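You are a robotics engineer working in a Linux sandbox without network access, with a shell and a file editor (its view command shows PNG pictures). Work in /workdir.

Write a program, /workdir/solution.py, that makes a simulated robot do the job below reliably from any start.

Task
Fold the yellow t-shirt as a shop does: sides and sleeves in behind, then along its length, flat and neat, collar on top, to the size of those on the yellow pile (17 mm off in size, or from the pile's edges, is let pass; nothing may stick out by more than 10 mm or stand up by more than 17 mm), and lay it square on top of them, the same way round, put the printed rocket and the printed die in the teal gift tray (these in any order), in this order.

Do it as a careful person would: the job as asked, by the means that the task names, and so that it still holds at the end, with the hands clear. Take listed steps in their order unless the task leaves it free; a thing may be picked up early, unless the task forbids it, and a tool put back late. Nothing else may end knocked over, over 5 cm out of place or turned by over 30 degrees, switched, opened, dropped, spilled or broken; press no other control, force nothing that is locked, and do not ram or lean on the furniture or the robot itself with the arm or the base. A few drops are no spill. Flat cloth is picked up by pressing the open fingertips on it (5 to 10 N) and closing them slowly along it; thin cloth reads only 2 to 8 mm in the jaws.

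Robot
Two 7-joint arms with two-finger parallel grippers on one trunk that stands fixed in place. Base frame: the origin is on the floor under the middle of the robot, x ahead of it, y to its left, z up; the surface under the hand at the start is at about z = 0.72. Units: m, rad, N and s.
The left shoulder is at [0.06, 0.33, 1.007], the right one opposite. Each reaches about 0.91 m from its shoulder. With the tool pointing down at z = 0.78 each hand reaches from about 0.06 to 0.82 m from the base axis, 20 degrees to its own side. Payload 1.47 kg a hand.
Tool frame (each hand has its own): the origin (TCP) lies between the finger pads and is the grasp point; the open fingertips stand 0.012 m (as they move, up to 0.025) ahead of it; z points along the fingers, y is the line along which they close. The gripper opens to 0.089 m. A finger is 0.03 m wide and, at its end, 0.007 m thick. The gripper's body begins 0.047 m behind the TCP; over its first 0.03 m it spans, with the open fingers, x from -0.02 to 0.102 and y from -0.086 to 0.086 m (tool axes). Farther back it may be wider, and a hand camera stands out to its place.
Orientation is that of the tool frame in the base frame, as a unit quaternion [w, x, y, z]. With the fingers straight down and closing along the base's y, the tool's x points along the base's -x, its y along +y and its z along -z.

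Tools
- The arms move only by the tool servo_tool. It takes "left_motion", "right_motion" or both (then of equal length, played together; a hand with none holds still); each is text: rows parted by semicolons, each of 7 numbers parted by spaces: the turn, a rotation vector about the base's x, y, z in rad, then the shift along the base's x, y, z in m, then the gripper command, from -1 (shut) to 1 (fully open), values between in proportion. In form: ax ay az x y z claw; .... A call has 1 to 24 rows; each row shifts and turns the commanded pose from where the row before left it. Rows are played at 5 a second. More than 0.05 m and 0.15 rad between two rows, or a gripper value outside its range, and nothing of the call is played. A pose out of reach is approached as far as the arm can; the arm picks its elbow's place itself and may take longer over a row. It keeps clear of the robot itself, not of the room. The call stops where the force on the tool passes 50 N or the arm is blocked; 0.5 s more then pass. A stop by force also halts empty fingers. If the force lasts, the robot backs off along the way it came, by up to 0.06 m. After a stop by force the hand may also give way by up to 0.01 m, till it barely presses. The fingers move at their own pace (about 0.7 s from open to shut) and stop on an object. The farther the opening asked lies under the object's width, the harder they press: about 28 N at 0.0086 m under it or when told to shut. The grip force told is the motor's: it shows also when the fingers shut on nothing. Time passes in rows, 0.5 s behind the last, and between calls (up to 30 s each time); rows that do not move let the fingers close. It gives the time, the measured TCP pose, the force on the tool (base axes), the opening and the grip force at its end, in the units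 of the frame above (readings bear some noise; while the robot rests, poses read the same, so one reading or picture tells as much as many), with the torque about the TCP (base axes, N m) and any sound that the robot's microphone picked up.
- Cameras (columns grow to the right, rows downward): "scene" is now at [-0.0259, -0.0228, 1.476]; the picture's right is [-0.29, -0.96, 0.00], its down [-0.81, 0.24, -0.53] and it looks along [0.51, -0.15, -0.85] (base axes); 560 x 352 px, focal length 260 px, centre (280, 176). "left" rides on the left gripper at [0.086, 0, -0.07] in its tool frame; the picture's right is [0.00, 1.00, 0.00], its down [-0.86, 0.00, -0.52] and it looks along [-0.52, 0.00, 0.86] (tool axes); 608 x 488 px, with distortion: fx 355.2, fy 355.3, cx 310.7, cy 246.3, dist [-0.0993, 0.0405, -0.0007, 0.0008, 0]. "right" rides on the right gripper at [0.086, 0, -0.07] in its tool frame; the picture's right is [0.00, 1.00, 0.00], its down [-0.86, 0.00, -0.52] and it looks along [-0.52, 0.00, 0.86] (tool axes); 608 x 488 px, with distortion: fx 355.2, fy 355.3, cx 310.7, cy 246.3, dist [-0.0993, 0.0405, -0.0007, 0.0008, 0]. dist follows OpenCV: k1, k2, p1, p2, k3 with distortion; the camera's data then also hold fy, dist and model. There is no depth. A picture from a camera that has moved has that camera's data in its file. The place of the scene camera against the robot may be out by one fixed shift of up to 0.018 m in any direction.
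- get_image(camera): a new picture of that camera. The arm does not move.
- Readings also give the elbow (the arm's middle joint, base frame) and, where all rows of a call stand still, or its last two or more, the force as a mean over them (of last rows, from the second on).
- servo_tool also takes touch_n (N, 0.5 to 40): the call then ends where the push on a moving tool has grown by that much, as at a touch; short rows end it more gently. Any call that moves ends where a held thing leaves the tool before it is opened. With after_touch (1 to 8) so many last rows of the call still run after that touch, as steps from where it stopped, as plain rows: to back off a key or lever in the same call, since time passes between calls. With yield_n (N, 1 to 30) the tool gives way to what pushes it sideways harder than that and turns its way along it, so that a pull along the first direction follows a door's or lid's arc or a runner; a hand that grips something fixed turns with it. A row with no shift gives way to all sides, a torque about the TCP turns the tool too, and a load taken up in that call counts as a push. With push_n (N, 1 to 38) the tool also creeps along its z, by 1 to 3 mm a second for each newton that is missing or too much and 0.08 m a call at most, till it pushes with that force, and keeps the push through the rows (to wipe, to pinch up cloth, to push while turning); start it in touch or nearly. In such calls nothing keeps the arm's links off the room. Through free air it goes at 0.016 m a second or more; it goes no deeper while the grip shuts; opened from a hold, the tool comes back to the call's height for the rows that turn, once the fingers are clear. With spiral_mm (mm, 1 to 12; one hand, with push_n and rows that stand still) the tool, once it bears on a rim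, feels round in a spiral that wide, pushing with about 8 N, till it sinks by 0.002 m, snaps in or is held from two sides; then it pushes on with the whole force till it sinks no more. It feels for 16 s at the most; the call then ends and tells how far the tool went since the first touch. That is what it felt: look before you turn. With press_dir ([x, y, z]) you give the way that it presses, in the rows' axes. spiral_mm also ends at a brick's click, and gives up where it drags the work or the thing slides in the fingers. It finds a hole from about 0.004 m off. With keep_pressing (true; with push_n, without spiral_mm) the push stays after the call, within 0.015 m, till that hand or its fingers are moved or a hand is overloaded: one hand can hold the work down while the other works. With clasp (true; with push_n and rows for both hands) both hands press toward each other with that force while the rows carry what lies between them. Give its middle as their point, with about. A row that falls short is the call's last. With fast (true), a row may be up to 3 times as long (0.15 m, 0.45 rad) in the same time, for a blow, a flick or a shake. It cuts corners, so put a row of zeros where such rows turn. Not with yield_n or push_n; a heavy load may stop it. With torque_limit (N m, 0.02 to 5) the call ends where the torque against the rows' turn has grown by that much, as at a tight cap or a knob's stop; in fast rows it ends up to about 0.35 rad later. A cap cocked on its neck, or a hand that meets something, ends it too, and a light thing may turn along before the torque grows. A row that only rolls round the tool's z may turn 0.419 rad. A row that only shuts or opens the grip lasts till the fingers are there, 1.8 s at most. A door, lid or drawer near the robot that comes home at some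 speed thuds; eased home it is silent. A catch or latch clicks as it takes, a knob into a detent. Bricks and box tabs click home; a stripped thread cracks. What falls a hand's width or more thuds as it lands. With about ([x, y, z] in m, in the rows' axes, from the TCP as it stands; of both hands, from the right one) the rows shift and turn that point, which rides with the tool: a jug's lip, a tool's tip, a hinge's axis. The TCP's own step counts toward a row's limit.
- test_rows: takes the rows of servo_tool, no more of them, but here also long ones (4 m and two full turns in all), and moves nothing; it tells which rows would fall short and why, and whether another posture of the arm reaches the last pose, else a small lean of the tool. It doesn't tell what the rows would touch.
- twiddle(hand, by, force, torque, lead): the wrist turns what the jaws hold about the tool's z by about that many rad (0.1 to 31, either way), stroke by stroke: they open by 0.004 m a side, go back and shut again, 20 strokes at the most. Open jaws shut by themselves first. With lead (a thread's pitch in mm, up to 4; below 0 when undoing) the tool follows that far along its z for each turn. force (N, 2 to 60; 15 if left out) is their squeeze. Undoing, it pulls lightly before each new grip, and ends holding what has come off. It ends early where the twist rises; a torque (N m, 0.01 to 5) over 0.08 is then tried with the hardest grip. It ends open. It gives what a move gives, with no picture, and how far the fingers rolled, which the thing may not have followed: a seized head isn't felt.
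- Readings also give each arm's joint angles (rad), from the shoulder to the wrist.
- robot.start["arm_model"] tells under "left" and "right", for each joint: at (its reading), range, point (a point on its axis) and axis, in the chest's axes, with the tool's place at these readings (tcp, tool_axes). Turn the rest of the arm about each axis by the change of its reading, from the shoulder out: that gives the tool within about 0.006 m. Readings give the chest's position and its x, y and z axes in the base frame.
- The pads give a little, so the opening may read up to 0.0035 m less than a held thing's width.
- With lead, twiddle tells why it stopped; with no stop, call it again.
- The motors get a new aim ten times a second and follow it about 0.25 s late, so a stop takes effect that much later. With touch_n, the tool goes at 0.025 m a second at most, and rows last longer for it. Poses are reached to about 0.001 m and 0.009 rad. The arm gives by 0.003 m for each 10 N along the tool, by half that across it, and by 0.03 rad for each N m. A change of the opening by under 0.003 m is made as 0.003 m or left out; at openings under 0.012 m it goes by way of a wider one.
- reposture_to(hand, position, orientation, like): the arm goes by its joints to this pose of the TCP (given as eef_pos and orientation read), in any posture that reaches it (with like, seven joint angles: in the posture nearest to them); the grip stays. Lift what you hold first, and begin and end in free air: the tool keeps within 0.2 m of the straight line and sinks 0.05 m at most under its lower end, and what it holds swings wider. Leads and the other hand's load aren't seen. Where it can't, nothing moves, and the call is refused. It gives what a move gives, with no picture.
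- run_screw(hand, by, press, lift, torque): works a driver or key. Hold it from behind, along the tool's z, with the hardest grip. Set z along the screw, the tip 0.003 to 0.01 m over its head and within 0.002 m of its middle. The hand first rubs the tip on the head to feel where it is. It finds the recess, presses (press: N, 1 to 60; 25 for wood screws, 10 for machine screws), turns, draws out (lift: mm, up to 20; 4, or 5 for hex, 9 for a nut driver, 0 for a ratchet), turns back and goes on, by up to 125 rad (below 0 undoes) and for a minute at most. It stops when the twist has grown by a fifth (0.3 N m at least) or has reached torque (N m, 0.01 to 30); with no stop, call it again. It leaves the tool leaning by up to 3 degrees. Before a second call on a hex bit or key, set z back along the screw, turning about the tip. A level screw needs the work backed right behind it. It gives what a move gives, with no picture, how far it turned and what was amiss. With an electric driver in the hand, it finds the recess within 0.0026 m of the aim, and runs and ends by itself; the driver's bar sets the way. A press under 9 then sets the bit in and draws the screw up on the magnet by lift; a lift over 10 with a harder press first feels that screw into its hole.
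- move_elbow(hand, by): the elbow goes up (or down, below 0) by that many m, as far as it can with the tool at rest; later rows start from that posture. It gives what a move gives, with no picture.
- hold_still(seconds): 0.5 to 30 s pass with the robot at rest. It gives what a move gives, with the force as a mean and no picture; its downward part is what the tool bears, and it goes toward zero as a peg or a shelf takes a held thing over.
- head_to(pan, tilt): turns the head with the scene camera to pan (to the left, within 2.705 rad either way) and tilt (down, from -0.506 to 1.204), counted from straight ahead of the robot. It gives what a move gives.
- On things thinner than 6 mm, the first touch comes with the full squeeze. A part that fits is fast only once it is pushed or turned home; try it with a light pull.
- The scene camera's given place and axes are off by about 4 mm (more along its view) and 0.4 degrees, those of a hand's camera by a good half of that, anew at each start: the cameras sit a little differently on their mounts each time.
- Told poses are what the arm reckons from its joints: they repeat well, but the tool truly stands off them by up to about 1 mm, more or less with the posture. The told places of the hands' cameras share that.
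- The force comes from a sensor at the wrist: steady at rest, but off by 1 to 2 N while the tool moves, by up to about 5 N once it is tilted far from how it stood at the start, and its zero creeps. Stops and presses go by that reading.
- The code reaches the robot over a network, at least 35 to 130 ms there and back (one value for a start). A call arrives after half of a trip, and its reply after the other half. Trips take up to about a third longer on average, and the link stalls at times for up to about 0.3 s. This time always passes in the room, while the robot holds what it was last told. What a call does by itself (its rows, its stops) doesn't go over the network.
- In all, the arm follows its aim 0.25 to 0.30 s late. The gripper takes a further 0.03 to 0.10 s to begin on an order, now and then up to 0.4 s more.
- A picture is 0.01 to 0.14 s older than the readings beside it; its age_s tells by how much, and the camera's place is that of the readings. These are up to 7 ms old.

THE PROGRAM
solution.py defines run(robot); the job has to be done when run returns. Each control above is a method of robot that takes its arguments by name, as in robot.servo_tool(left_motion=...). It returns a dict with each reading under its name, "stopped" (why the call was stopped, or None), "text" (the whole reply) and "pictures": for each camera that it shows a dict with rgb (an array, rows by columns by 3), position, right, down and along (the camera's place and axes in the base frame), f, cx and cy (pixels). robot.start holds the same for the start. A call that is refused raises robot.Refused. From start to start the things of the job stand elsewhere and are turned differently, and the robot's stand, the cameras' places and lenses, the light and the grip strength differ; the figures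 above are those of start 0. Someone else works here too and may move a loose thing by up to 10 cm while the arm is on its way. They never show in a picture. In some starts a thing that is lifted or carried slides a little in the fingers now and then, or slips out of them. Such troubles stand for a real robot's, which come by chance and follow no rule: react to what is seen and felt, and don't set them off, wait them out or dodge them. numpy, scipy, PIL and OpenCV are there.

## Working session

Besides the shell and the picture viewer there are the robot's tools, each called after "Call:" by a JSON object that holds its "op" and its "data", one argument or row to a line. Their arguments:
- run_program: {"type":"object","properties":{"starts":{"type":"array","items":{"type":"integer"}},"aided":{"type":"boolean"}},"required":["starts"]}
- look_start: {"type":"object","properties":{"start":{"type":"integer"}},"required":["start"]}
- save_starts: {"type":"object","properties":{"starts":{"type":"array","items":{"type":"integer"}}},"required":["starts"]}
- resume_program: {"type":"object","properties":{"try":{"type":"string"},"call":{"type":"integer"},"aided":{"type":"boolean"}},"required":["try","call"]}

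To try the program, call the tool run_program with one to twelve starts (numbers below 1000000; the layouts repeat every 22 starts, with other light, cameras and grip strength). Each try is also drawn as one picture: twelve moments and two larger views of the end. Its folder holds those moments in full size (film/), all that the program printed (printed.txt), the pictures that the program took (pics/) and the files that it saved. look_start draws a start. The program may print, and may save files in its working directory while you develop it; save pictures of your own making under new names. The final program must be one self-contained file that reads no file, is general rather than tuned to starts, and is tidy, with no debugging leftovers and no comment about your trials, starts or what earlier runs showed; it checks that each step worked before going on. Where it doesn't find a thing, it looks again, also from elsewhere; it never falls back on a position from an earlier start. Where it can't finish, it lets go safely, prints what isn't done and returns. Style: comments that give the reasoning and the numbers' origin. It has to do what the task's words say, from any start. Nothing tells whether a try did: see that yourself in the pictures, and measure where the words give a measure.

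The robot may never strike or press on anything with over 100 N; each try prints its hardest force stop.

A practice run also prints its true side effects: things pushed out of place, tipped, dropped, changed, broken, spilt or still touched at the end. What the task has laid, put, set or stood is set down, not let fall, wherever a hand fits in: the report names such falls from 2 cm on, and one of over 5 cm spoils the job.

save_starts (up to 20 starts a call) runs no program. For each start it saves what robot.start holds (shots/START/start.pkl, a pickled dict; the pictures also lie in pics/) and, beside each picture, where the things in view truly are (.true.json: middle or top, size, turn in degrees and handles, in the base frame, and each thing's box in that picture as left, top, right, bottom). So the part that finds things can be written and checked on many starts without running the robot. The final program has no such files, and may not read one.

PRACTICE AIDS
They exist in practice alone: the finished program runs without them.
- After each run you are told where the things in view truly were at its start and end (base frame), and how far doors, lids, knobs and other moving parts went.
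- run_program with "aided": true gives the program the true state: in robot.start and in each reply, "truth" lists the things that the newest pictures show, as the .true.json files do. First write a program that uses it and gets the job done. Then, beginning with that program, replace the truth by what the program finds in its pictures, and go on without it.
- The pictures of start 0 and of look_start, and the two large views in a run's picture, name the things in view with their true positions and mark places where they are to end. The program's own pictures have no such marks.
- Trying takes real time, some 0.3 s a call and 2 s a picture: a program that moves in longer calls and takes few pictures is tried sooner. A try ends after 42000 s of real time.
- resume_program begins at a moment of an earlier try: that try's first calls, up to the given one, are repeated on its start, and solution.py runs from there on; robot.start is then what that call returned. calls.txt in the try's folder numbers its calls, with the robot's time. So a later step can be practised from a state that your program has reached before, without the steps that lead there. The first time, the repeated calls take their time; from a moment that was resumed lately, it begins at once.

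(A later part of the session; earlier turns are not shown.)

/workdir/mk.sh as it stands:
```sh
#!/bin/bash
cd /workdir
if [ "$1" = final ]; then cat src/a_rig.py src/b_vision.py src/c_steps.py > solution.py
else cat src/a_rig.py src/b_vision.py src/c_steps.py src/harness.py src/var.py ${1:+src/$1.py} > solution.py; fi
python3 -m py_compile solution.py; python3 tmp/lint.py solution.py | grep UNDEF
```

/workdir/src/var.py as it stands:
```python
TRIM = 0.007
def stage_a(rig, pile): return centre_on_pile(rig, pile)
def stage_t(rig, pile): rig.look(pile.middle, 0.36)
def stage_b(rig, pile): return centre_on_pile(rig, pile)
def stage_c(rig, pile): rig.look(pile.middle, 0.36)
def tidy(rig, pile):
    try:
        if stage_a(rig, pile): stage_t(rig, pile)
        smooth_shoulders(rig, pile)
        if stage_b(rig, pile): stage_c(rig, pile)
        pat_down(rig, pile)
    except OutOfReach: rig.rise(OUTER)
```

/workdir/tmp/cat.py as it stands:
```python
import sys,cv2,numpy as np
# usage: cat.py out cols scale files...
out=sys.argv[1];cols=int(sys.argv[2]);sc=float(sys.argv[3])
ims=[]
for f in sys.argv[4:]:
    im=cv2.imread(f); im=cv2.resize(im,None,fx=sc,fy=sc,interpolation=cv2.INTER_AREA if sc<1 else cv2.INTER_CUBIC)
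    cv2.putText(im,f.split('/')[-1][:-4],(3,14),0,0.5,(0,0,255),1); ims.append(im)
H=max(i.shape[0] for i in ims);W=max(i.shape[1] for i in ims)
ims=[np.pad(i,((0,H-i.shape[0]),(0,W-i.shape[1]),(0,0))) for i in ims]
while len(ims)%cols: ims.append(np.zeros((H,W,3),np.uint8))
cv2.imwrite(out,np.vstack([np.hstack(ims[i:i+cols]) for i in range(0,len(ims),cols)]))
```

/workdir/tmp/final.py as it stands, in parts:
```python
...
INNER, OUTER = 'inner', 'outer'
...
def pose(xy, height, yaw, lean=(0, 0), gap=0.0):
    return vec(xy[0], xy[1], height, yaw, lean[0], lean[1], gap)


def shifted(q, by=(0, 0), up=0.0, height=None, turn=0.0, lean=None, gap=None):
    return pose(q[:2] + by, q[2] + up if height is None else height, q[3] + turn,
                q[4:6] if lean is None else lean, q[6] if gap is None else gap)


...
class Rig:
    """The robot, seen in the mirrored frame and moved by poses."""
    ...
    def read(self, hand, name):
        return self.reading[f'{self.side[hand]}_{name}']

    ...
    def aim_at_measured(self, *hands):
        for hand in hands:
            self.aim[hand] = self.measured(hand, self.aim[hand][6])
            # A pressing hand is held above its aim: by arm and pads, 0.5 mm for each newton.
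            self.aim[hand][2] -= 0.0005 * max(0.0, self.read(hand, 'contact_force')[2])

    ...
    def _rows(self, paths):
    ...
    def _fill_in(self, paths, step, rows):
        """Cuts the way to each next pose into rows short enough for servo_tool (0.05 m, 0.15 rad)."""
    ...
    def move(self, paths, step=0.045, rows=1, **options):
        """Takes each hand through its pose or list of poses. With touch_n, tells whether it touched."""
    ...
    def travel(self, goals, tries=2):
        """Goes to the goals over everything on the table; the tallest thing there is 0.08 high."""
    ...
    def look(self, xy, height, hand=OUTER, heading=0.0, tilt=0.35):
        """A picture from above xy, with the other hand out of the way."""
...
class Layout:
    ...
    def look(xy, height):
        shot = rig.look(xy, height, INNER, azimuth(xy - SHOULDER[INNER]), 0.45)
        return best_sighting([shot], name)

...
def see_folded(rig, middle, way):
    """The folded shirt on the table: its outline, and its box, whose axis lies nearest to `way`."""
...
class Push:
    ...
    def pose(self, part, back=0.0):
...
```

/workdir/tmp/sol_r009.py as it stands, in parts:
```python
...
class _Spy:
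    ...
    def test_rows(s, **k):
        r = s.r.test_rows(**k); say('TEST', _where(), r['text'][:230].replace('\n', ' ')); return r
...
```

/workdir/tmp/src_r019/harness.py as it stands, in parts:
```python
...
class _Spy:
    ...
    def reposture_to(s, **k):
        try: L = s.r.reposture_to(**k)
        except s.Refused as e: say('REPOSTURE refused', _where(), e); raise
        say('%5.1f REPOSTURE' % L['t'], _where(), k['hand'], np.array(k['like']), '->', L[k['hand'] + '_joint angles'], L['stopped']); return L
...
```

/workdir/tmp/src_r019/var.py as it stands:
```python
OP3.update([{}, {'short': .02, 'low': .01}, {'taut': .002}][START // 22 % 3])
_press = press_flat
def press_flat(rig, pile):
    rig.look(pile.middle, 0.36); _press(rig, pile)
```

```bash
cd /workdir; cp -r src tmp/src_r021; cat > src/dry2.py <<'E'
import re as _re
def run(robot):
    rig = Rig(robot)
    def test(paths):
        f = rig._fill_in(paths, 0.045, 1)
        t = robot.test_rows(**rig._rows(f))['text']
        m = _re.findall(r'row (\d+): ([^;]*); short by ([\d.]+)', t)
        return 'ok' if not m and 'short' not in t.replace('none', '') else (' '.join('%s:%s' % (a, c) for a, b, c in m[:4]) or t[:150])
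    first = True
    for xI, yI, dx in [(0.525, 0.007, 0.135), (0.55, 0.025, 0.13), (0.44, -0.007, 0.135)]:
        for q1, q3 in ((0.7, -0.2), (1.1, -0.6), (0.2, 0.4)):
            O = pose((xI - dx, yI - 0.085), 0.14, 0.012, (0, -0.1), 0.0385)
            rig.travel({INNER: pose((xI, yI + .1), 0.2, 3.15, (0, -0.1)), OUTER: shifted(O, (-0.04, -0.1))})
            j = list(rig.read(INNER, 'joint angles')); j[0], j[2] = q1, q3
            try:
                rig.reading = robot.reposture_to(hand='left', position=list(rig.read(INNER, 'eef_pos')), orientation=list(rig.read(INNER, 'orientation')), like=j)
            except robot.Refused as e: print('refused', e)
            rig.aim_at_measured(INNER)
            rig.move({INNER: [pose((xI, yI), 0.11, 3.15, (0, -0.1)), pose((xI, yI), 0.03, 3.15, (-0.24, -0.1))]})
            try: rig.move({OUTER: O})
            except Trouble as e: print(e)
            print('== I', xI, yI, dx, np.round(rig.read(INNER, 'joint angles'), 1), rig.read(INNER, 'elbow'), np.round(rig.read(OUTER, 'joint angles'), 1))
            G = shifted(O, (0, 0.103), height=0.012)
            for lean in ((-.24, -.1), (-.36, -.1), (-.48, -.1), (-.24, -.3), (-.36, -.3), (-.24, .1), (-.36, .1)):
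                I = pose((xI, yI), 0.03, 3.15, lean)
                a = test({INNER: [I] * 4, OUTER: [O, shifted(G, height=.11), shifted(G, up=.05), G]})
                b = test({INNER: [I] * 4, OUTER: [O, shifted(O, height=.07), shifted(G, up=.05), G]})
                print('  ', lean, '| high:', a, '| low:', b)
            if first:
                print(robot.test_rows(**rig._rows(rig._fill_in({OUTER: [shifted(G, height=.11), G]}, .045, 1)))['text'][:600]); first = False
            rig.move({OUTER: shifted(O, (-0.04, -0.1))})
E
./mk.sh dry2
```

```text
(no output)
```

Call:
{"op": "run_program", "data": {
  "starts": [225],
  "aided": true
}}

```text
start 225: the program ran to its end; ended at 101 s after 181 calls; force stops 0; side effects: none; picture: runs/022_start225/film.png
truly, at the start (base frame, m): yellow t-shirt middle [0.537, -0.181, 0.722], its own corners (two of the hem, then the upper outer ends) [[0.291, -0.037, 0.722], [0.322, -0.369, 0.722], [0.675, -0.422, 0.723], [0.627, 0.081, 0.723]], the middle of its top edge [0.739, -0.162, 0.722], 100% lying open; printed rocket middle [0.473, 0.209, 0.751], turned -41.0 degrees; teal gift tray top [0.662, 0.137, 0.724], turned -101.0 degrees; printed die middle [0.307, 0.114, 0.734], turned 125.0 degrees; teal gift tray middle [0.662, 0.137, 0.735], turned -101.0 degrees
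truly, at the end (base frame, m): yellow t-shirt middle [0.537, -0.181, 0.722], its own corners (two of the hem, then the upper outer ends) [[0.291, -0.037, 0.722], [0.322, -0.369, 0.722], [0.675, -0.422, 0.723], [0.627, 0.081, 0.723]], the middle of its top edge [0.739, -0.162, 0.722], 100% lying open; printed rocket middle [0.473, 0.209, 0.751], turned -41.0 degrees; teal gift tray top [0.662, 0.137, 0.724], turned -101.0 degrees; printed die middle [0.307, 0.114, 0.734], turned 125.0 degrees; teal gift tray middle [0.662, 0.137, 0.735], turned -101.0 degrees; folded yellow t-shirt middle [0.429, -0.581, 0.751], turned -99.0 degrees
0.1) | high: 5:0.016 | low: ok
   (-0.36, 0.1) | high: 5:0.007 | low: ok
== I 0.55 0.025 0.13 [ 0.6  0.7 -0.1  1.5  0.3  1.1  0.3] [0.263, 0.2101, 1.1888] [ 1.7  0.2 -1.1  2.2  0.1  0.9 -2.6]
   (-0.24, -0.1) | high: 4:0.031 | low: ok
   (-0.36, -0.1) | high: 4:0.022 | low: ok
   (-0.48, -0.1) | high: 5:0.015 | low: ok
   (-0.24, -0.3) | high: ok | low: ok
   (-0.36, -0.3) | high: ok | low: ok
   (-0.24, 0.1) | high: 4:0.036 | low: 7:0.034
   (-0.36, 0.1) | high: 4:0.024 | low: 6:0.01
== I 0.55 0.025 0.13 [ 0.8  0.8 -0.5  1.5  0.6  1.1  0.2] [0.24, 0.1667, 1.1789] [ 1.8  0.2 -1.1  2.2  0.1  0.9 -2.6]
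   (-0.24, -0.1) | high: 3:0.031 | low: 6:0.033
   (-0.36, -0.1) | high: 3:0.022 | low: 6:0.034
   (-0.48, -0.1) | high: 4:0.013 | low: 7:0.034
   (-0.24, -0.3) | high: 5:0.03 | low: ok
   (-0.36, -0.3) | high: 5:0.022 | low: ok
   (-0.24, 0.1) | high: 3:0.03 | low: 5:0.014
   (-0.36, 0.1) | high: 3:0.019 | low: 5:0.014
== I 0.55 0.025 0.13 [0.3 0.7 0.3 1.6 0.  1.  0.5] [0.284, 0.2541, 1.1882] [ 1.8  0.2 -1.2  2.2  0.2  1.  -2.6]
   (-0.24, -0.1) | high: ok | low: ok
   (-0.36, -0.1) | high: ok | low: ok
   (-0.48, -0.1) | high: ok | low: ok
   (-0.24, -0.3) | high: ok | low: ok
   (-0.36, -0.3) | high: ok | low: ok
   (-0.24, 0.1) | high: 5:0.031 | low: ok
   (-0.36, 0.1) | high: 5:0.022 | low: ok
== I 0.44 -0.007 0.135 [ 0.6  0.5 -0.   1.9  0.3  0.9  0.4] [0.211, 0.2161, 1.2369] [ 1.7 -0.4 -0.9  2.5 -0.4  1.  -2. ]
   (-0.24, -0.1) | high: ok | low: ok
   (-0.36, -0.1) | high: ok | low: ok
   (-0.48, -0.1) | high: ok | low: ok
   (-0.24, -0.3) | high: ok | low: ok
   (-0.36, -0.3) | high: ok | low: ok
   (-0.24, 0.1) | high: 5:0.028 | low: ok
   (-0.36, 0.1) | high: 5:0.012 | low: ok
== I 0.44 -0.007 0.135 [ 0.9  0.5 -0.3  1.9  0.5  0.9  0.3] [0.188, 0.1861, 1.2341] [ 1.7 -0.4 -0.9  2.5 -0.5  1.  -2. ]
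   (-0.24, -0.1) | high: 4:0.028 | low: ok
   (-0.36, -0.1) | high: 4:0.007 | low: ok
   (-0.48, -0.1) | high: 5:0.006 | low: ok
   (-0.24, -0.3) | high: ok | low: ok
   (-0.36, -0.3) | high: ok | low: ok
   (-0.24, 0.1) | high: 4:0.033 | low: ok
   (-0.36, 0.1) | high: 4:0.022 | low: ok
== I 0.44 -0.007 0.135 [0.3 0.5 0.4 1.9 0.  0.8 0.6] [0.2411, 0.2611, 1.2331] [ 1.7 -0.4 -0.9  2.5 -0.5  1.  -2. ]
   (-0.24, -0.1) | high: ok | low: ok
   (-0.36, -0.1) | high: ok | low: ok
   (-0.48, -0.1) | high: ok | low: ok
   (-0.24, -0.3) | high: ok | low: ok
   (-0.36, -0.3) | high: ok | low: ok
   (-0.24, 0.1) | high: ok | low: ok
   (-0.36, 0.1) | high: ok | low: ok
```

```bash
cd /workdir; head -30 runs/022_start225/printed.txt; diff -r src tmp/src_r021
```

```text
== I 0.525 0.007 0.135 [ 0.7  0.7 -0.2  1.6  0.4  1.   0.3] [0.243, 0.1932, 1.1969] [ 1.6 -0.  -0.9  2.3 -0.1  0.9 -2.4]
   (-0.24, -0.1) | high: 4:0.033 | low: ok
   (-0.36, -0.1) | high: 4:0.022 | low: ok
   (-0.48, -0.1) | high: 5:0.016 | low: ok
   (-0.24, -0.3) | high: ok | low: ok
   (-0.36, -0.3) | high: ok | low: ok
   (-0.24, 0.1) | high: 4:0.034 | low: 7:0.03
   (-0.36, 0.1) | high: 4:0.024 | low: 7:0.032
right hand would fall short: row 3 (row 3: the arm would meet the other arm; short by 0.033 m and 0.0 rad; another posture of the arm reaches the last pose)
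== I 0.525 0.007 0.135 [ 0.9  0.7 -0.4  1.6  0.6  1.1  0.2] [0.229, 0.166, 1.1901] [ 1.6 -0.  -0.9  2.3 -0.1  0.9 -2.4]
   (-0.24, -0.1) | high: 3:0.016 | low: 6:0.01
   (-0.36, -0.1) | high: 3:0.01 | low: 6:0.011
   (-0.48, -0.1) | high: 5:0.036 | low: 7:0.013
   (-0.24, -0.3) | high: 5:0.016 | low: ok
   (-0.36, -0.3) | high: 5:0.009 | low: ok
   (-0.24, 0.1) | high: 3:0.018 | low: 6:0.029
   (-0.36, 0.1) | high: 3:0.006 | low: 6:0.027
== I 0.525 0.007 0.135 [0.3 0.7 0.3 1.6 0.  1.  0.5] [0.2761, 0.251, 1.1961] [ 1.6 -0.  -0.9  2.3 -0.1  0.9 -2.4]
   (-0.24, -0.1) | high: ok | low: ok
   (-0.36, -0.1) | high: ok | low: ok
   (-0.48, -0.1) | high: ok | low: ok
   (-0.24, -0.3) | high: ok | low: ok
   (-0.36, -0.3) | high: ok | low: ok
   (-0.24, 0.1) | high: 5:0.016 | low: ok
   (-0.36, 0.1) | high: 5:0.007 | low: ok
== I 0.55 0.025 0.13 [ 0.6  0.7 -0.1  1.5  0.3  1.1  0.3] [0.263, 0.2101, 1.1888] [ 1.7  0.2 -1.1  2.2  0.1  0.9 -2.6]
   (-0.24, -0.1) | high: 4:0.031 | low: ok
   (-0.36, -0.1) | high: 4:0.022 | low: ok
   (-0.48, -0.1) | high: 5:0.015 | low: ok
   (-0.24, -0.3) | high: ok | low: ok
Only in src: dry2.py
```

```bash
cd /workdir; python3 tmp/mark.py 021:stage_a 021:onto_pile-see_pile 2>&1 | tail -32; for s in 222 225 227 228 220 236 229; do echo $s $(grep REPOST runs/021_start$s/log.txt | awk '{print $1,$3,$4}' | tr '\n' ';'); done; python3 tmp/cat.py tmp/a.png 3 1 runs/021_start229/p09*.png runs/021_start229/p10*.png runs/021_start229/p11*.png runs/021_start223/p09*.png runs/021_start223/p10*.png runs/021_start223/p11*.png runs/021_start236/p09*.png runs/021_start236/p10*.png runs/021_start236/p11*.png
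```

```text
021 228 F pile box  -2   1 -0.0 mark -18   4 | mark -22   2 neck  87   0 fold -106   4 open   2 turn  2.2 axis -0.8 | outline -115 105  -91  97
021 220 F pile box  -2   1  0.6 mark -18   5 | mark -19  -4 neck  90   3 fold -119   1 open   6 turn  0.3 axis  1.5 | outline -124 101  -88  92
021 236 N pile box  -2   1 -0.7 mark -18  -2 | mark -20  -2 neck  91 -13 fold -108   1 open   2 turn  3.2 axis  0.2 | outline -114 100  -91  93
021 224 N pile box  -3   3 -1.4 mark -19  -0 | mark -22  -3 neck  88   0 fold -113  -1 open  -1 turn -1.4 axis -0.2 | outline -122 101  -96  97
021 223 N pile box  -0  -0 -2.1 mark -17  -4 | mark -13   5 neck  91  -0 fold -113   7 open   2 turn  2.4 axis -1.4 | outline -119 102  -93  94
021 229 N pile box   1  -1 -1.3 mark -16  -4 | mark -14  -8 neck  90   1 fold -118   1 open   3 turn  0.2 axis  0.6 | outline -121 103  -95  90
021 230 N pile box  -3  -3 -0.5 mark -20  -6 | mark -25  -2 neck  93  10 fold -122  -3 open   5 turn -2.0 axis  2.2 | outline -129 101  -99  94
021 222 N pile box  -2   1 -1.8 mark -18  -3 | mark -17   7 neck  81  16 fold -117   5 open   6 turn  1.1 axis  0.2 | outline -125 100  -97 101
021 226 N pile box  -1  -5  0.1 mark -18  -7 | mark -28   8 neck  87   6 fold -112   1 open   6 turn  2.6 axis  1.4 | outline -123 104  -96  97
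021 240 N pile box  -2  -3 -1.0 mark -19  -6 | mark -19   1 neck  93   4 fold -116   1 open   4 turn -0.2 axis  0.7 | outline -123 102  -97  94
Traceback (most recent call last):
  File "/workdir/tmp/mark.py", line 8, in <module>
    g=[f for f in fs[:k] if 'see_pile' in f][-1]; sh0,m=load(g); p=max([t for t in sh0['truth'] if t['name'].startswith('folded')],key=lambda t:t['centre'][2])
      ~~~~~~~~~~~~~~~~~~~~~~~~~~~~~~~~~~~~~~^^^^
IndexError: list index out of range
222 77.4 fold_in_length.look.untwist.reposture_to left;
225
227
228
220 194.3 onto_pile.lay_on_pile.see_folded.look.untwist.reposture_to right;
236 78.3 fold_in_length.look.untwist.reposture_to left;232.4 onto_pile.tidy.stage_a.centre_on_pile.see_pile.look.untwist.reposture_to right;
229
```

View /workdir/tmp/a.png

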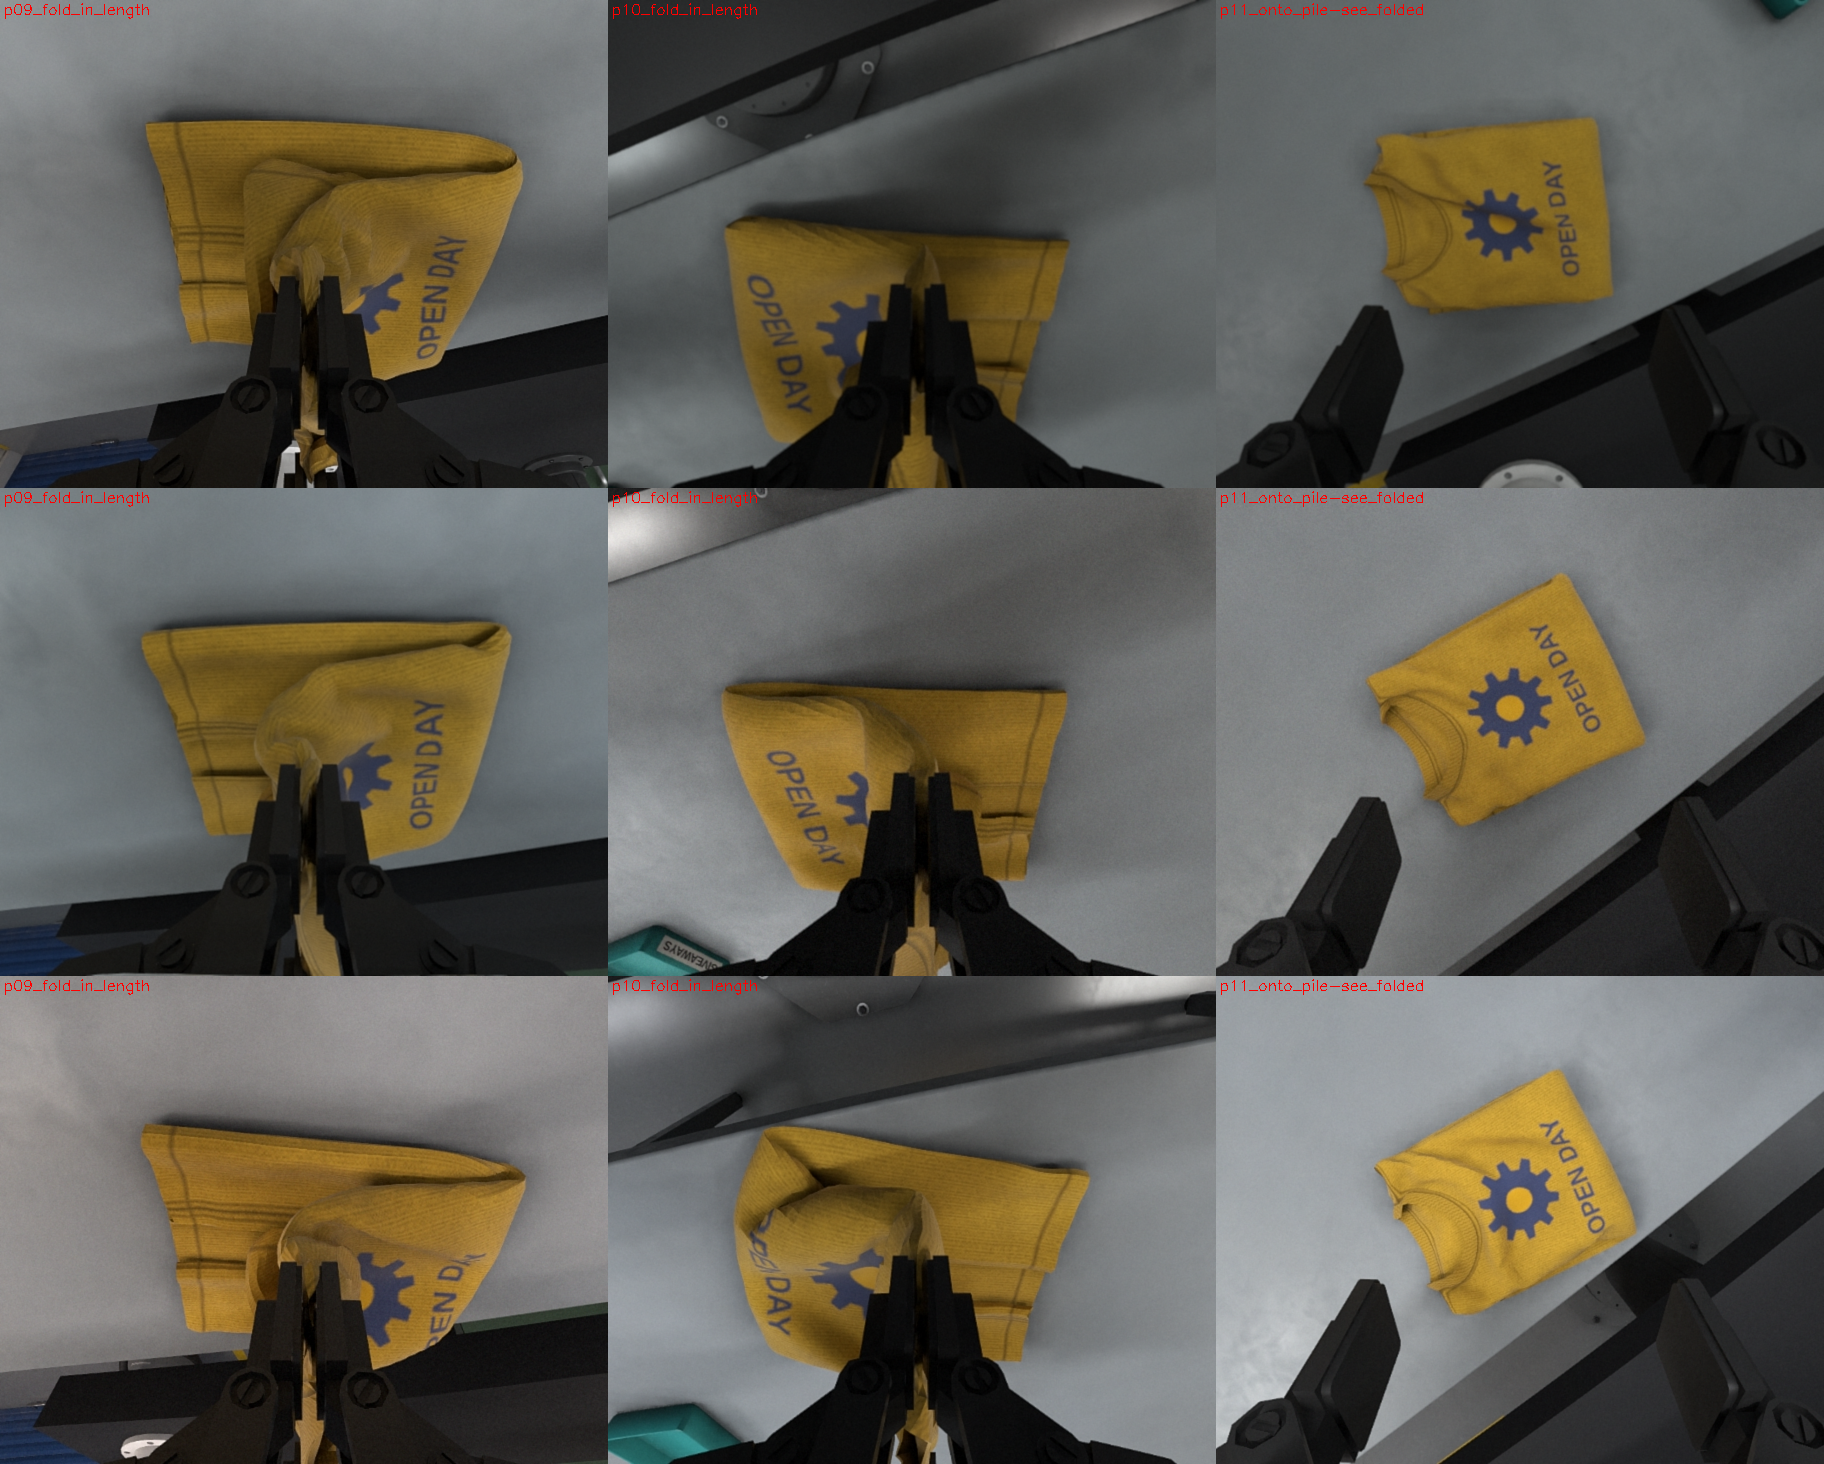

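```bash
cd /workdir; python3 - <<'E'
import re,glob
for d in sorted(glob.glob('/workdir/runs/02[01]_start*')):
    L=open(d+'/log.txt').read().split('\n'); q=lambda l:re.search(r'q=(.*?) T',l).group(1)
    out=[]
    for key in ('fold_in_length.look.travel','fold_in_length.take_corners n=','lay_on_pile.see_folded.look.travel','lay_on_pile.take_corners n='):
        k=next((k for k,l in enumerate(L) if key in l),None)
        out.append(' '.join(q(L[k+1]).split()[:3]) if k else '-')
    print(d[-12:],' | '.join(out),[l.split()[2].split('.look')[0][-22:]+':'+l.split()[3] for l in L if 'REPOST' in l], 'TEXT',sum('TEXT' in l for l in L))
E
grep -h -B3 TEXT runs/021_start2{20,22,23,24,26,28,29,30,36,40}/log.txt | grep -v "^--" | cut -c1-210 | head -60
```

```text
020_start198 0.1 -0.2 -0.1 | 0.4 0.6 0.3 | 0.2 -0.2 -0.2 | 0.3 0.9 0.4 ['lay_on_pile.see_folded:right'] TEXT 7
020_start199 0.1 -0.2 -0.1 | 0.3 0.6 0.4 | 0.1 -0.2 -0.1 | 0.2 0.6 0.4 ['lay_on_pile.see_folded:right', 'le.slide_pile.see_pile:right'] TEXT 10
020_start201 1.0 -0.4 -0.9 | 1.0 0.6 -0.4 | 0.9 -0.4 -0.9 | 0.7 0.6 -0.2 ['fold_in_length:left', 'ile.press_flat.stage_a:right'] TEXT 8
020_start202 0.2 -0.2 -0.2 | 0.5 0.6 0.4 | 0.1 -0.2 -0.1 | 0.3 0.6 0.4 [] TEXT 10
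020_start205 0.1 -0.2 -0.1 | 0.4 0.7 0.3 | 0.2 -0.2 -0.2 | 0.4 0.6 0.4 [] TEXT 8
020_start206 -0.0 -0.2 0.0 | 0.3 0.6 0.3 | 0.1 -0.2 -0.1 | 0.2 0.7 0.4 [] TEXT 10
020_start207 0.2 -0.2 -0.2 | 0.5 0.7 0.3 | 0.1 -0.2 -0.1 | 0.4 0.9 0.3 ['fold_in_length:left'] TEXT 10
020_start208 0.3 -0.2 -0.3 | 0.6 0.6 0.2 | 0.3 -0.2 -0.2 | 0.4 0.7 0.4 ['turn_over.find:right', 'fold_in_length:left'] TEXT 8
020_start209 0.7 -0.3 -0.6 | 0.8 0.6 -0.1 | 0.7 -0.3 -0.6 | 0.6 0.8 0.0 [] TEXT 10
020_start213 -0.1 -0.2 0.1 | 0.3 0.7 0.3 | 0.1 -0.2 -0.1 | 0.2 0.7 0.5 ['fold_in_length:right', 'fill_tray.find:right'] TEXT 10
020_start214 1.0 -0.4 -0.9 | 1.0 0.6 -0.4 | 1.0 -0.4 -0.9 | 0.7 0.6 -0.3 ['lay_on_pile.see_folded:left', 'ile.press_flat.stage_a:right', 'le.slide_pile.see_pile:left'] TEXT 7
020_start218 0.4 -0.2 -0.3 | 0.6 0.5 0.1 | 0.4 -0.2 -0.4 | 0.2 0.5 0.3 [] TEXT 7
021_start220 0.0 -0.2 -0.0 | 0.4 0.6 0.3 | 0.2 -0.2 -0.1 | 0.3 1.0 0.4 ['lay_on_pile.see_folded:right'] TEXT 9
021_start222 0.1 -0.2 -0.1 | 0.3 0.5 0.4 | 0.1 -0.2 -0.1 | -0.0 0.5 0.5 ['fold_in_length:left'] TEXT 10
021_start223 0.7 -0.3 -0.7 | 0.8 0.5 -0.2 | 0.8 -0.3 -0.7 | 0.5 0.5 -0.0 ['fold_in_length:left', 'entre_on_pile.see_pile:right'] TEXT 9
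021_start224 0.2 -0.2 -0.2 | 0.6 0.6 0.2 | 0.3 -0.2 -0.2 | 0.4 0.6 0.4 ['fold_second_side:right'] TEXT 8
021_start225 0.5 -0.3 -0.5 | 0.7 0.7 -0.2 | - | - [] TEXT 5
021_start226 0.3 -0.2 -0.3 | 0.5 0.5 0.1 | 0.4 -0.2 -0.4 | 0.3 0.5 0.3 ['fold_in_length:left', 'entre_on_pile.see_pile:left', 'fill_tray.find:right'] TEXT 9
021_start227 0.9 -0.3 -0.8 | 1.0 0.7 -0.3 | - | - [] TEXT 2
021_start228 0.5 -0.3 -0.5 | 0.7 0.6 -0.1 | 0.6 -0.3 -0.6 | 0.5 0.5 0.1 [] TEXT 9
021_start229 0.2 -0.2 -0.2 | 0.5 0.7 0.4 | 0.1 -0.2 -0.1 | 0.3 0.9 0.4 [] TEXT 8
021_start230 0.8 -0.3 -0.8 | 0.9 0.6 -0.2 | 0.7 -0.3 -0.7 | 0.7 0.6 0.1 ['fold_in_length:left', 'entre_on_pile.see_pile:right'] TEXT 8
021_start236 1.0 -0.4 -0.9 | 1.0 0.6 -0.4 | 1.0 -0.4 -0.9 | 0.8 0.6 -0.3 ['fold_in_length:left', 'entre_on_pile.see_pile:right'] TEXT 8
021_start240 -0.1 -0.2 0.1 | 0.2 0.6 0.4 | 0.1 -0.2 -0.1 | 0.0 0.6 0.5 [] TEXT 9
      o [ 0.367 -0.349  0.083 -4.33   0.003 -0.002] F=[0.3, 0.7, 0.2] o=0.0813 q=-0.1 -0.3 0.1 2.8 0.0 0.6 1.1 T=[-0.09, 0.05, 0.01]
248.1 6430 onto_pile.tidy.stage_a.centre_on_pile.press_along n=5
      o [ 0.368 -0.349  0.045 -4.33   0.004 -0.001] F=[0.6, 0.2, 2.5] o=0.0802 q=-0.1 -0.2 0.1 2.8 0.0 0.5 1.1 T=[-0.07, 0.05, -0.01] 
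   TEXT ["stopped in row 5 (right hand): the force on the tool changed by as much as was asked; the commanded pose now lies on the row's line, as far along as the tool got"]
      o [ 0.392 -0.317  0.096 -4.114  0.152  0.108] F=[0.8, 0.2, 0.4] o=0.0198 q=0.0 -0.3 -0.1 2.8 0.2 0.5 0.8 T=[-0.02, 0.12, 0.02]
261.7 6784 onto_pile.tidy.smooth_shoulders.press_along n=5
      o [ 0.393 -0.317  0.056 -4.116  0.155  0.104] F=[-0.2, 0.3, 4.3] o=0.0198 q=0.1 -0.2 -0.1 2.9 0.3 0.3 0.7 T=[-0.14, 0.13, -0.01] 
   TEXT ["stopped in row 5 (right hand): the force on the tool changed by as much as was asked; the commanded pose now lies on the row's line, as far along as the tool got"]
      o [ 0.45  -0.424  0.096 -4.351  0.175  0.067] F=[0.4, 0.7, 0.5] o=0.0198 q=-0.1 -0.1 -0.2 2.6 0.2 0.5 0.8 T=[-0.09, 0.09, -0.01]
271.2 7107 onto_pile.tidy.smooth_shoulders.press_along n=5
      o [ 0.45  -0.425  0.055 -4.351  0.175  0.067] F=[-0.6, 0.3, 3.9] o=0.0198 q=-0.1 0.0 -0.2 2.6 0.3 0.4 0.7 T=[-0.04, 0.14, 0.0] 
   TEXT ["stopped in row 5 (right hand): the force on the tool changed by as much as was asked; the commanded pose now lies on the row's line, as far along as the tool got"]
      o [ 0.408 -0.401  0.081 -2.661 -0.002  0.001] F=[0.5, 0.5, 0.1] o=0.0866 q=0.4 -0.1 -0.6 2.6 -0.1 0.6 -0.6 T=[-0.07, 0.07, 0.01]
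286.4 7438 onto_pile.tidy.pat_down.press_along n=5
      o [ 0.409 -0.401  0.041 -2.661  0.     0.   ] F=[-0.1, 0.2, 3.8] o=0.087 q=0.4 0.0 -0.6 2.7 0.0 0.5 -0.7 T=[-0.02, 0.02, 0.0] 
   TEXT ["stopped in row 5 (right hand): the force on the tool changed by as much as was asked; the commanded pose now lies on the row's line, as far along as the tool got"]
      o [ 0.388 -0.362  0.081 -2.661  0.007 -0.002] F=[0.5, 0.6, 0.6] o=0.0866 q=0.4 -0.2 -0.5 2.7 -0.2 0.6 -0.4 T=[-0.07, 0.08, 0.01]
290.9 7542 onto_pile.tidy.pat_down.press_along n=5
      o [ 0.389 -0.363  0.041 -2.661  0.006 -0.001] F=[0.2, 0.0, 4.5] o=0.087 q=0.4 -0.1 -0.5 2.8 -0.1 0.5 -0.5 T=[-0.01, 0.05, -0.01] 
   TEXT ["stopped in row 5 (right hand): the force on the tool changed by as much as was asked; the commanded pose now lies on the row's line, as far along as the tool got"]
      o [ 0.312 -0.401  0.081 -2.66  -0.103 -0.05 ] F=[0.0, 0.4, -0.1] o=0.0866 q=0.2 -0.4 -0.5 2.9 -0.4 0.8 -0.4 T=[-0.05, -0.01, 0.01]
295.7 7633 onto_pile.tidy.pat_down.press_along n=5
      o [ 0.313 -0.402  0.042 -2.66  -0.105 -0.052] F=[0.4, 0.9, 3.6] o=0.087 q=0.2 -0.3 -0.5 2.9 -0.4 0.6 -0.4 T=[-0.11, -0.01, 0.02] 
   TEXT ["stopped in row 5 (right hand): the force on the tool changed by as much as was asked; the commanded pose now lies on the row's line, as far along as the tool got"]
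      o [ 0.333 -0.441  0.08  -2.659 -0.009  0.002] F=[0.0, -0.1, 0.1] o=0.0866 q=0.2 -0.4 -0.6 2.8 -0.4 0.7 -0.6 T=[-0.01, 0.01, 0.01]
300.3 7719 onto_pile.tidy.pat_down.press_along n=5
      o [ 0.334 -0.441  0.04  -2.659 -0.006 -0.001] F=[0.1, 0.9, 4.1] o=0.087 q=0.2 -0.2 -0.7 2.9 -0.3 0.5 -0.6 T=[-0.07, 0.02, 0.02] 
   TEXT ["stopped in row 5 (right hand): the force on the tool changed by as much as was asked; the commanded pose now lies on the row's line, as far along as the tool got"]
      i [ 0.571  0.108  0.046  2.985 -0.004  0.002] F=[0.0, -0.3, 0.3] o=0.0281 q=0.3 0.5 0.2 1.9 -0.1 0.8 0.3 T=[0.05, 0.0, 0.01]
393.8 8220 fill_tray.put_in_tray n=6
      i [ 0.571  0.108  0.026  2.985 -0.004  0.002] F=[0.0, -0.2, 1.0] o=0.0281 q=0.3 0.6 0.2 1.9 -0.1 0.7 0.3 T=[0.02, -0.02, 0.02] 
   TEXT ["stopped in row 6 (left hand): the force on the tool changed by as much as was asked; the commanded pose now lies on the row's line, as far along as the tool got"]
      i [ 0.499  0.118  0.032  2.987 -0.002 -0.004] F=[-0.1, -0.2, 0.0] o=0.0281 q=0.2 0.4 0.2 2.2 -0.1 0.6 0.4 T=[0.02, -0.01, 0.01]
419.4 8314 fill_tray.put_in_tray n=6
      i [ 0.5    0.119  0.013  2.987 -0.002 -0.004] F=[-0.2, -0.2, 0.7] o=0.0281 q=0.2 0.4 0.2 2.2 -0.2 0.6 0.4 T=[0.06, -0.03, 0.02] 
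   TEXT ["stopped in row 6 (left hand): the force on the tool changed by as much as was asked; the commanded pose now lies on the row's line, as far along as the tool got"]
      o [ 0.48  -0.242  0.083 -4.755  0.     0.003] F=[0.4, -0.5, -0.1] o=0.08 q=-0.4 0.1 0.6 2.4 -0.1 0.7 1.9 T=[0.07, 0.07, 0.0]
239.6 6005 onto_pile.tidy.stage_a.centre_on_pile.press_along n=5
      o [ 0.481 -0.242  0.043 -4.752  0.     0.003] F=[0.0, -0.5, 2.3] o=0.08 q=-0.4 0.2 0.6 2.4 -0.2 0.6 2.0 T=[0.07, 0.05, -0.01] 
   TEXT ["stopped in row 5 (left hand): the force on the tool changed by as much as was asked; the commanded pose now lies on the row's line, as far along as the tool got"]
      o [ 0.443 -0.352  0.094 -4.482 -0.187 -0.036] F=[0.3, 0.1, -0.4] o=0.02 q=-0.5 0.1 0.4 2.3 -0.1 0.9 1.4 T=[-0.02, 0.05, 0.0]
254.8 6336 onto_pile.tidy.smooth_shoulders.press_along n=5
      o [ 0.445 -0.353  0.056 -4.482 -0.184 -0.036] F=[-0.3, -0.3, 2.8] o=0.02 q=-0.4 0.2 0.4 2.4 -0.1 0.8 1.4 T=[0.03, -0.04, -0.02] 
   TEXT ["stopped in row 5 (left hand): the force on the tool changed by as much as was asked; the commanded pose now lies on the row's line, as far along as the tool got"]
      o [ 0.429 -0.231  0.094 -4.724 -0.188  0.002] F=[0.2, -0.3, 0.1] o=0.0196 q=-0.3 0.1 0.6 2.4 0.0 0.9 1.8 T=[0.06, 0.06, -0.01]
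263.7 6675 onto_pile.tidy.smooth_shoulders.press_along n=5
      o [ 0.43  -0.231  0.054 -4.724 -0.186  0.002] F=[0.2, -0.2, 3.1] o=0.0191 q=-0.3 0.2 0.5 2.4 -0.1 0.8 1.9 T=[0.03, 0.07, -0.01] 
   TEXT ["stopped in row 5 (left hand): the force on the tool changed by as much as was asked; the commanded pose now lies on the row's line, as far along as the tool got"]
      o [ 0.493 -0.243  0.083 -5.063 -0.006  0.005] F=[0.6, -0.5, -0.6] o=0.0812 q=-0.3 0.1 0.4 2.3 -0.1 0.7 2.2 T=[0.09, 0.12, 0.01]
280.9 7000 onto_pile.tidy.stage_b.centre_on_pile.press_along n=5
      o [ 0.493 -0.243  0.042 -5.058 -0.006 -0.002] F=[0.5, 0.0, 1.9] o=0.08 q=-0.2 0.2 0.4 2.3 -0.2 0.6 2.2 T=[0.07, 0.04, 0.0] 
   TEXT ["stopped in row 5 (left hand): the force on the tool changed by as much as was asked; the commanded pose now lies on the row's line, as far along as the tool got"]
      o [ 0.458 -0.267  0.081 -3.031 -0.004  0.004] F=[0.7, 0.0, -0.2] o=0.0888 q=0.1 0.0 0.1 2.5 0.0 0.6 0.0 T=[0.0, 0.11, 0.01]
295.3 7285 onto_pile.tidy.pat_down.press_along n=5
      o [ 0.46  -0.267  0.04  -3.034  0.004  0.   ] F=[-0.7, -0.7, 3.5] o=0.0892 q=0.1 0.1 0.1 2.5 -0.0 0.5 0.1 T=[0.08, -0.02, 0.01] 
   TEXT ["stopped in row 5 (left hand): the force on the tool changed by as much as was asked; the commanded pose now lies on the row's line, as far along as the tool got"]
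      o [ 0.463 -0.311  0.081 -3.031  0.002  0.004] F=[0.1, -0.7, -0.1] o=0.0888 q=0.0 0.0 0.0 2.5 0.0 0.6 -0.1 T=[0.12, 0.02, 0.01]
300.0 7397 onto_pile.tidy.pat_down.press_along n=5
      o [ 0.464 -0.311  0.04  -3.034  0.002  0.   ] F=[-0.9, 0.0, 3.7] o=0.0892 q=0.0 0.1 0.0 2.5 -0.0 0.5 -0.1 T=[0.11, 0.03, 0.01] 
   TEXT ["stopped in row 5 (left hand): the force on the tool changed by as much as was asked; the commanded pose now lies on the row's line, as far along as the tool got"]
```

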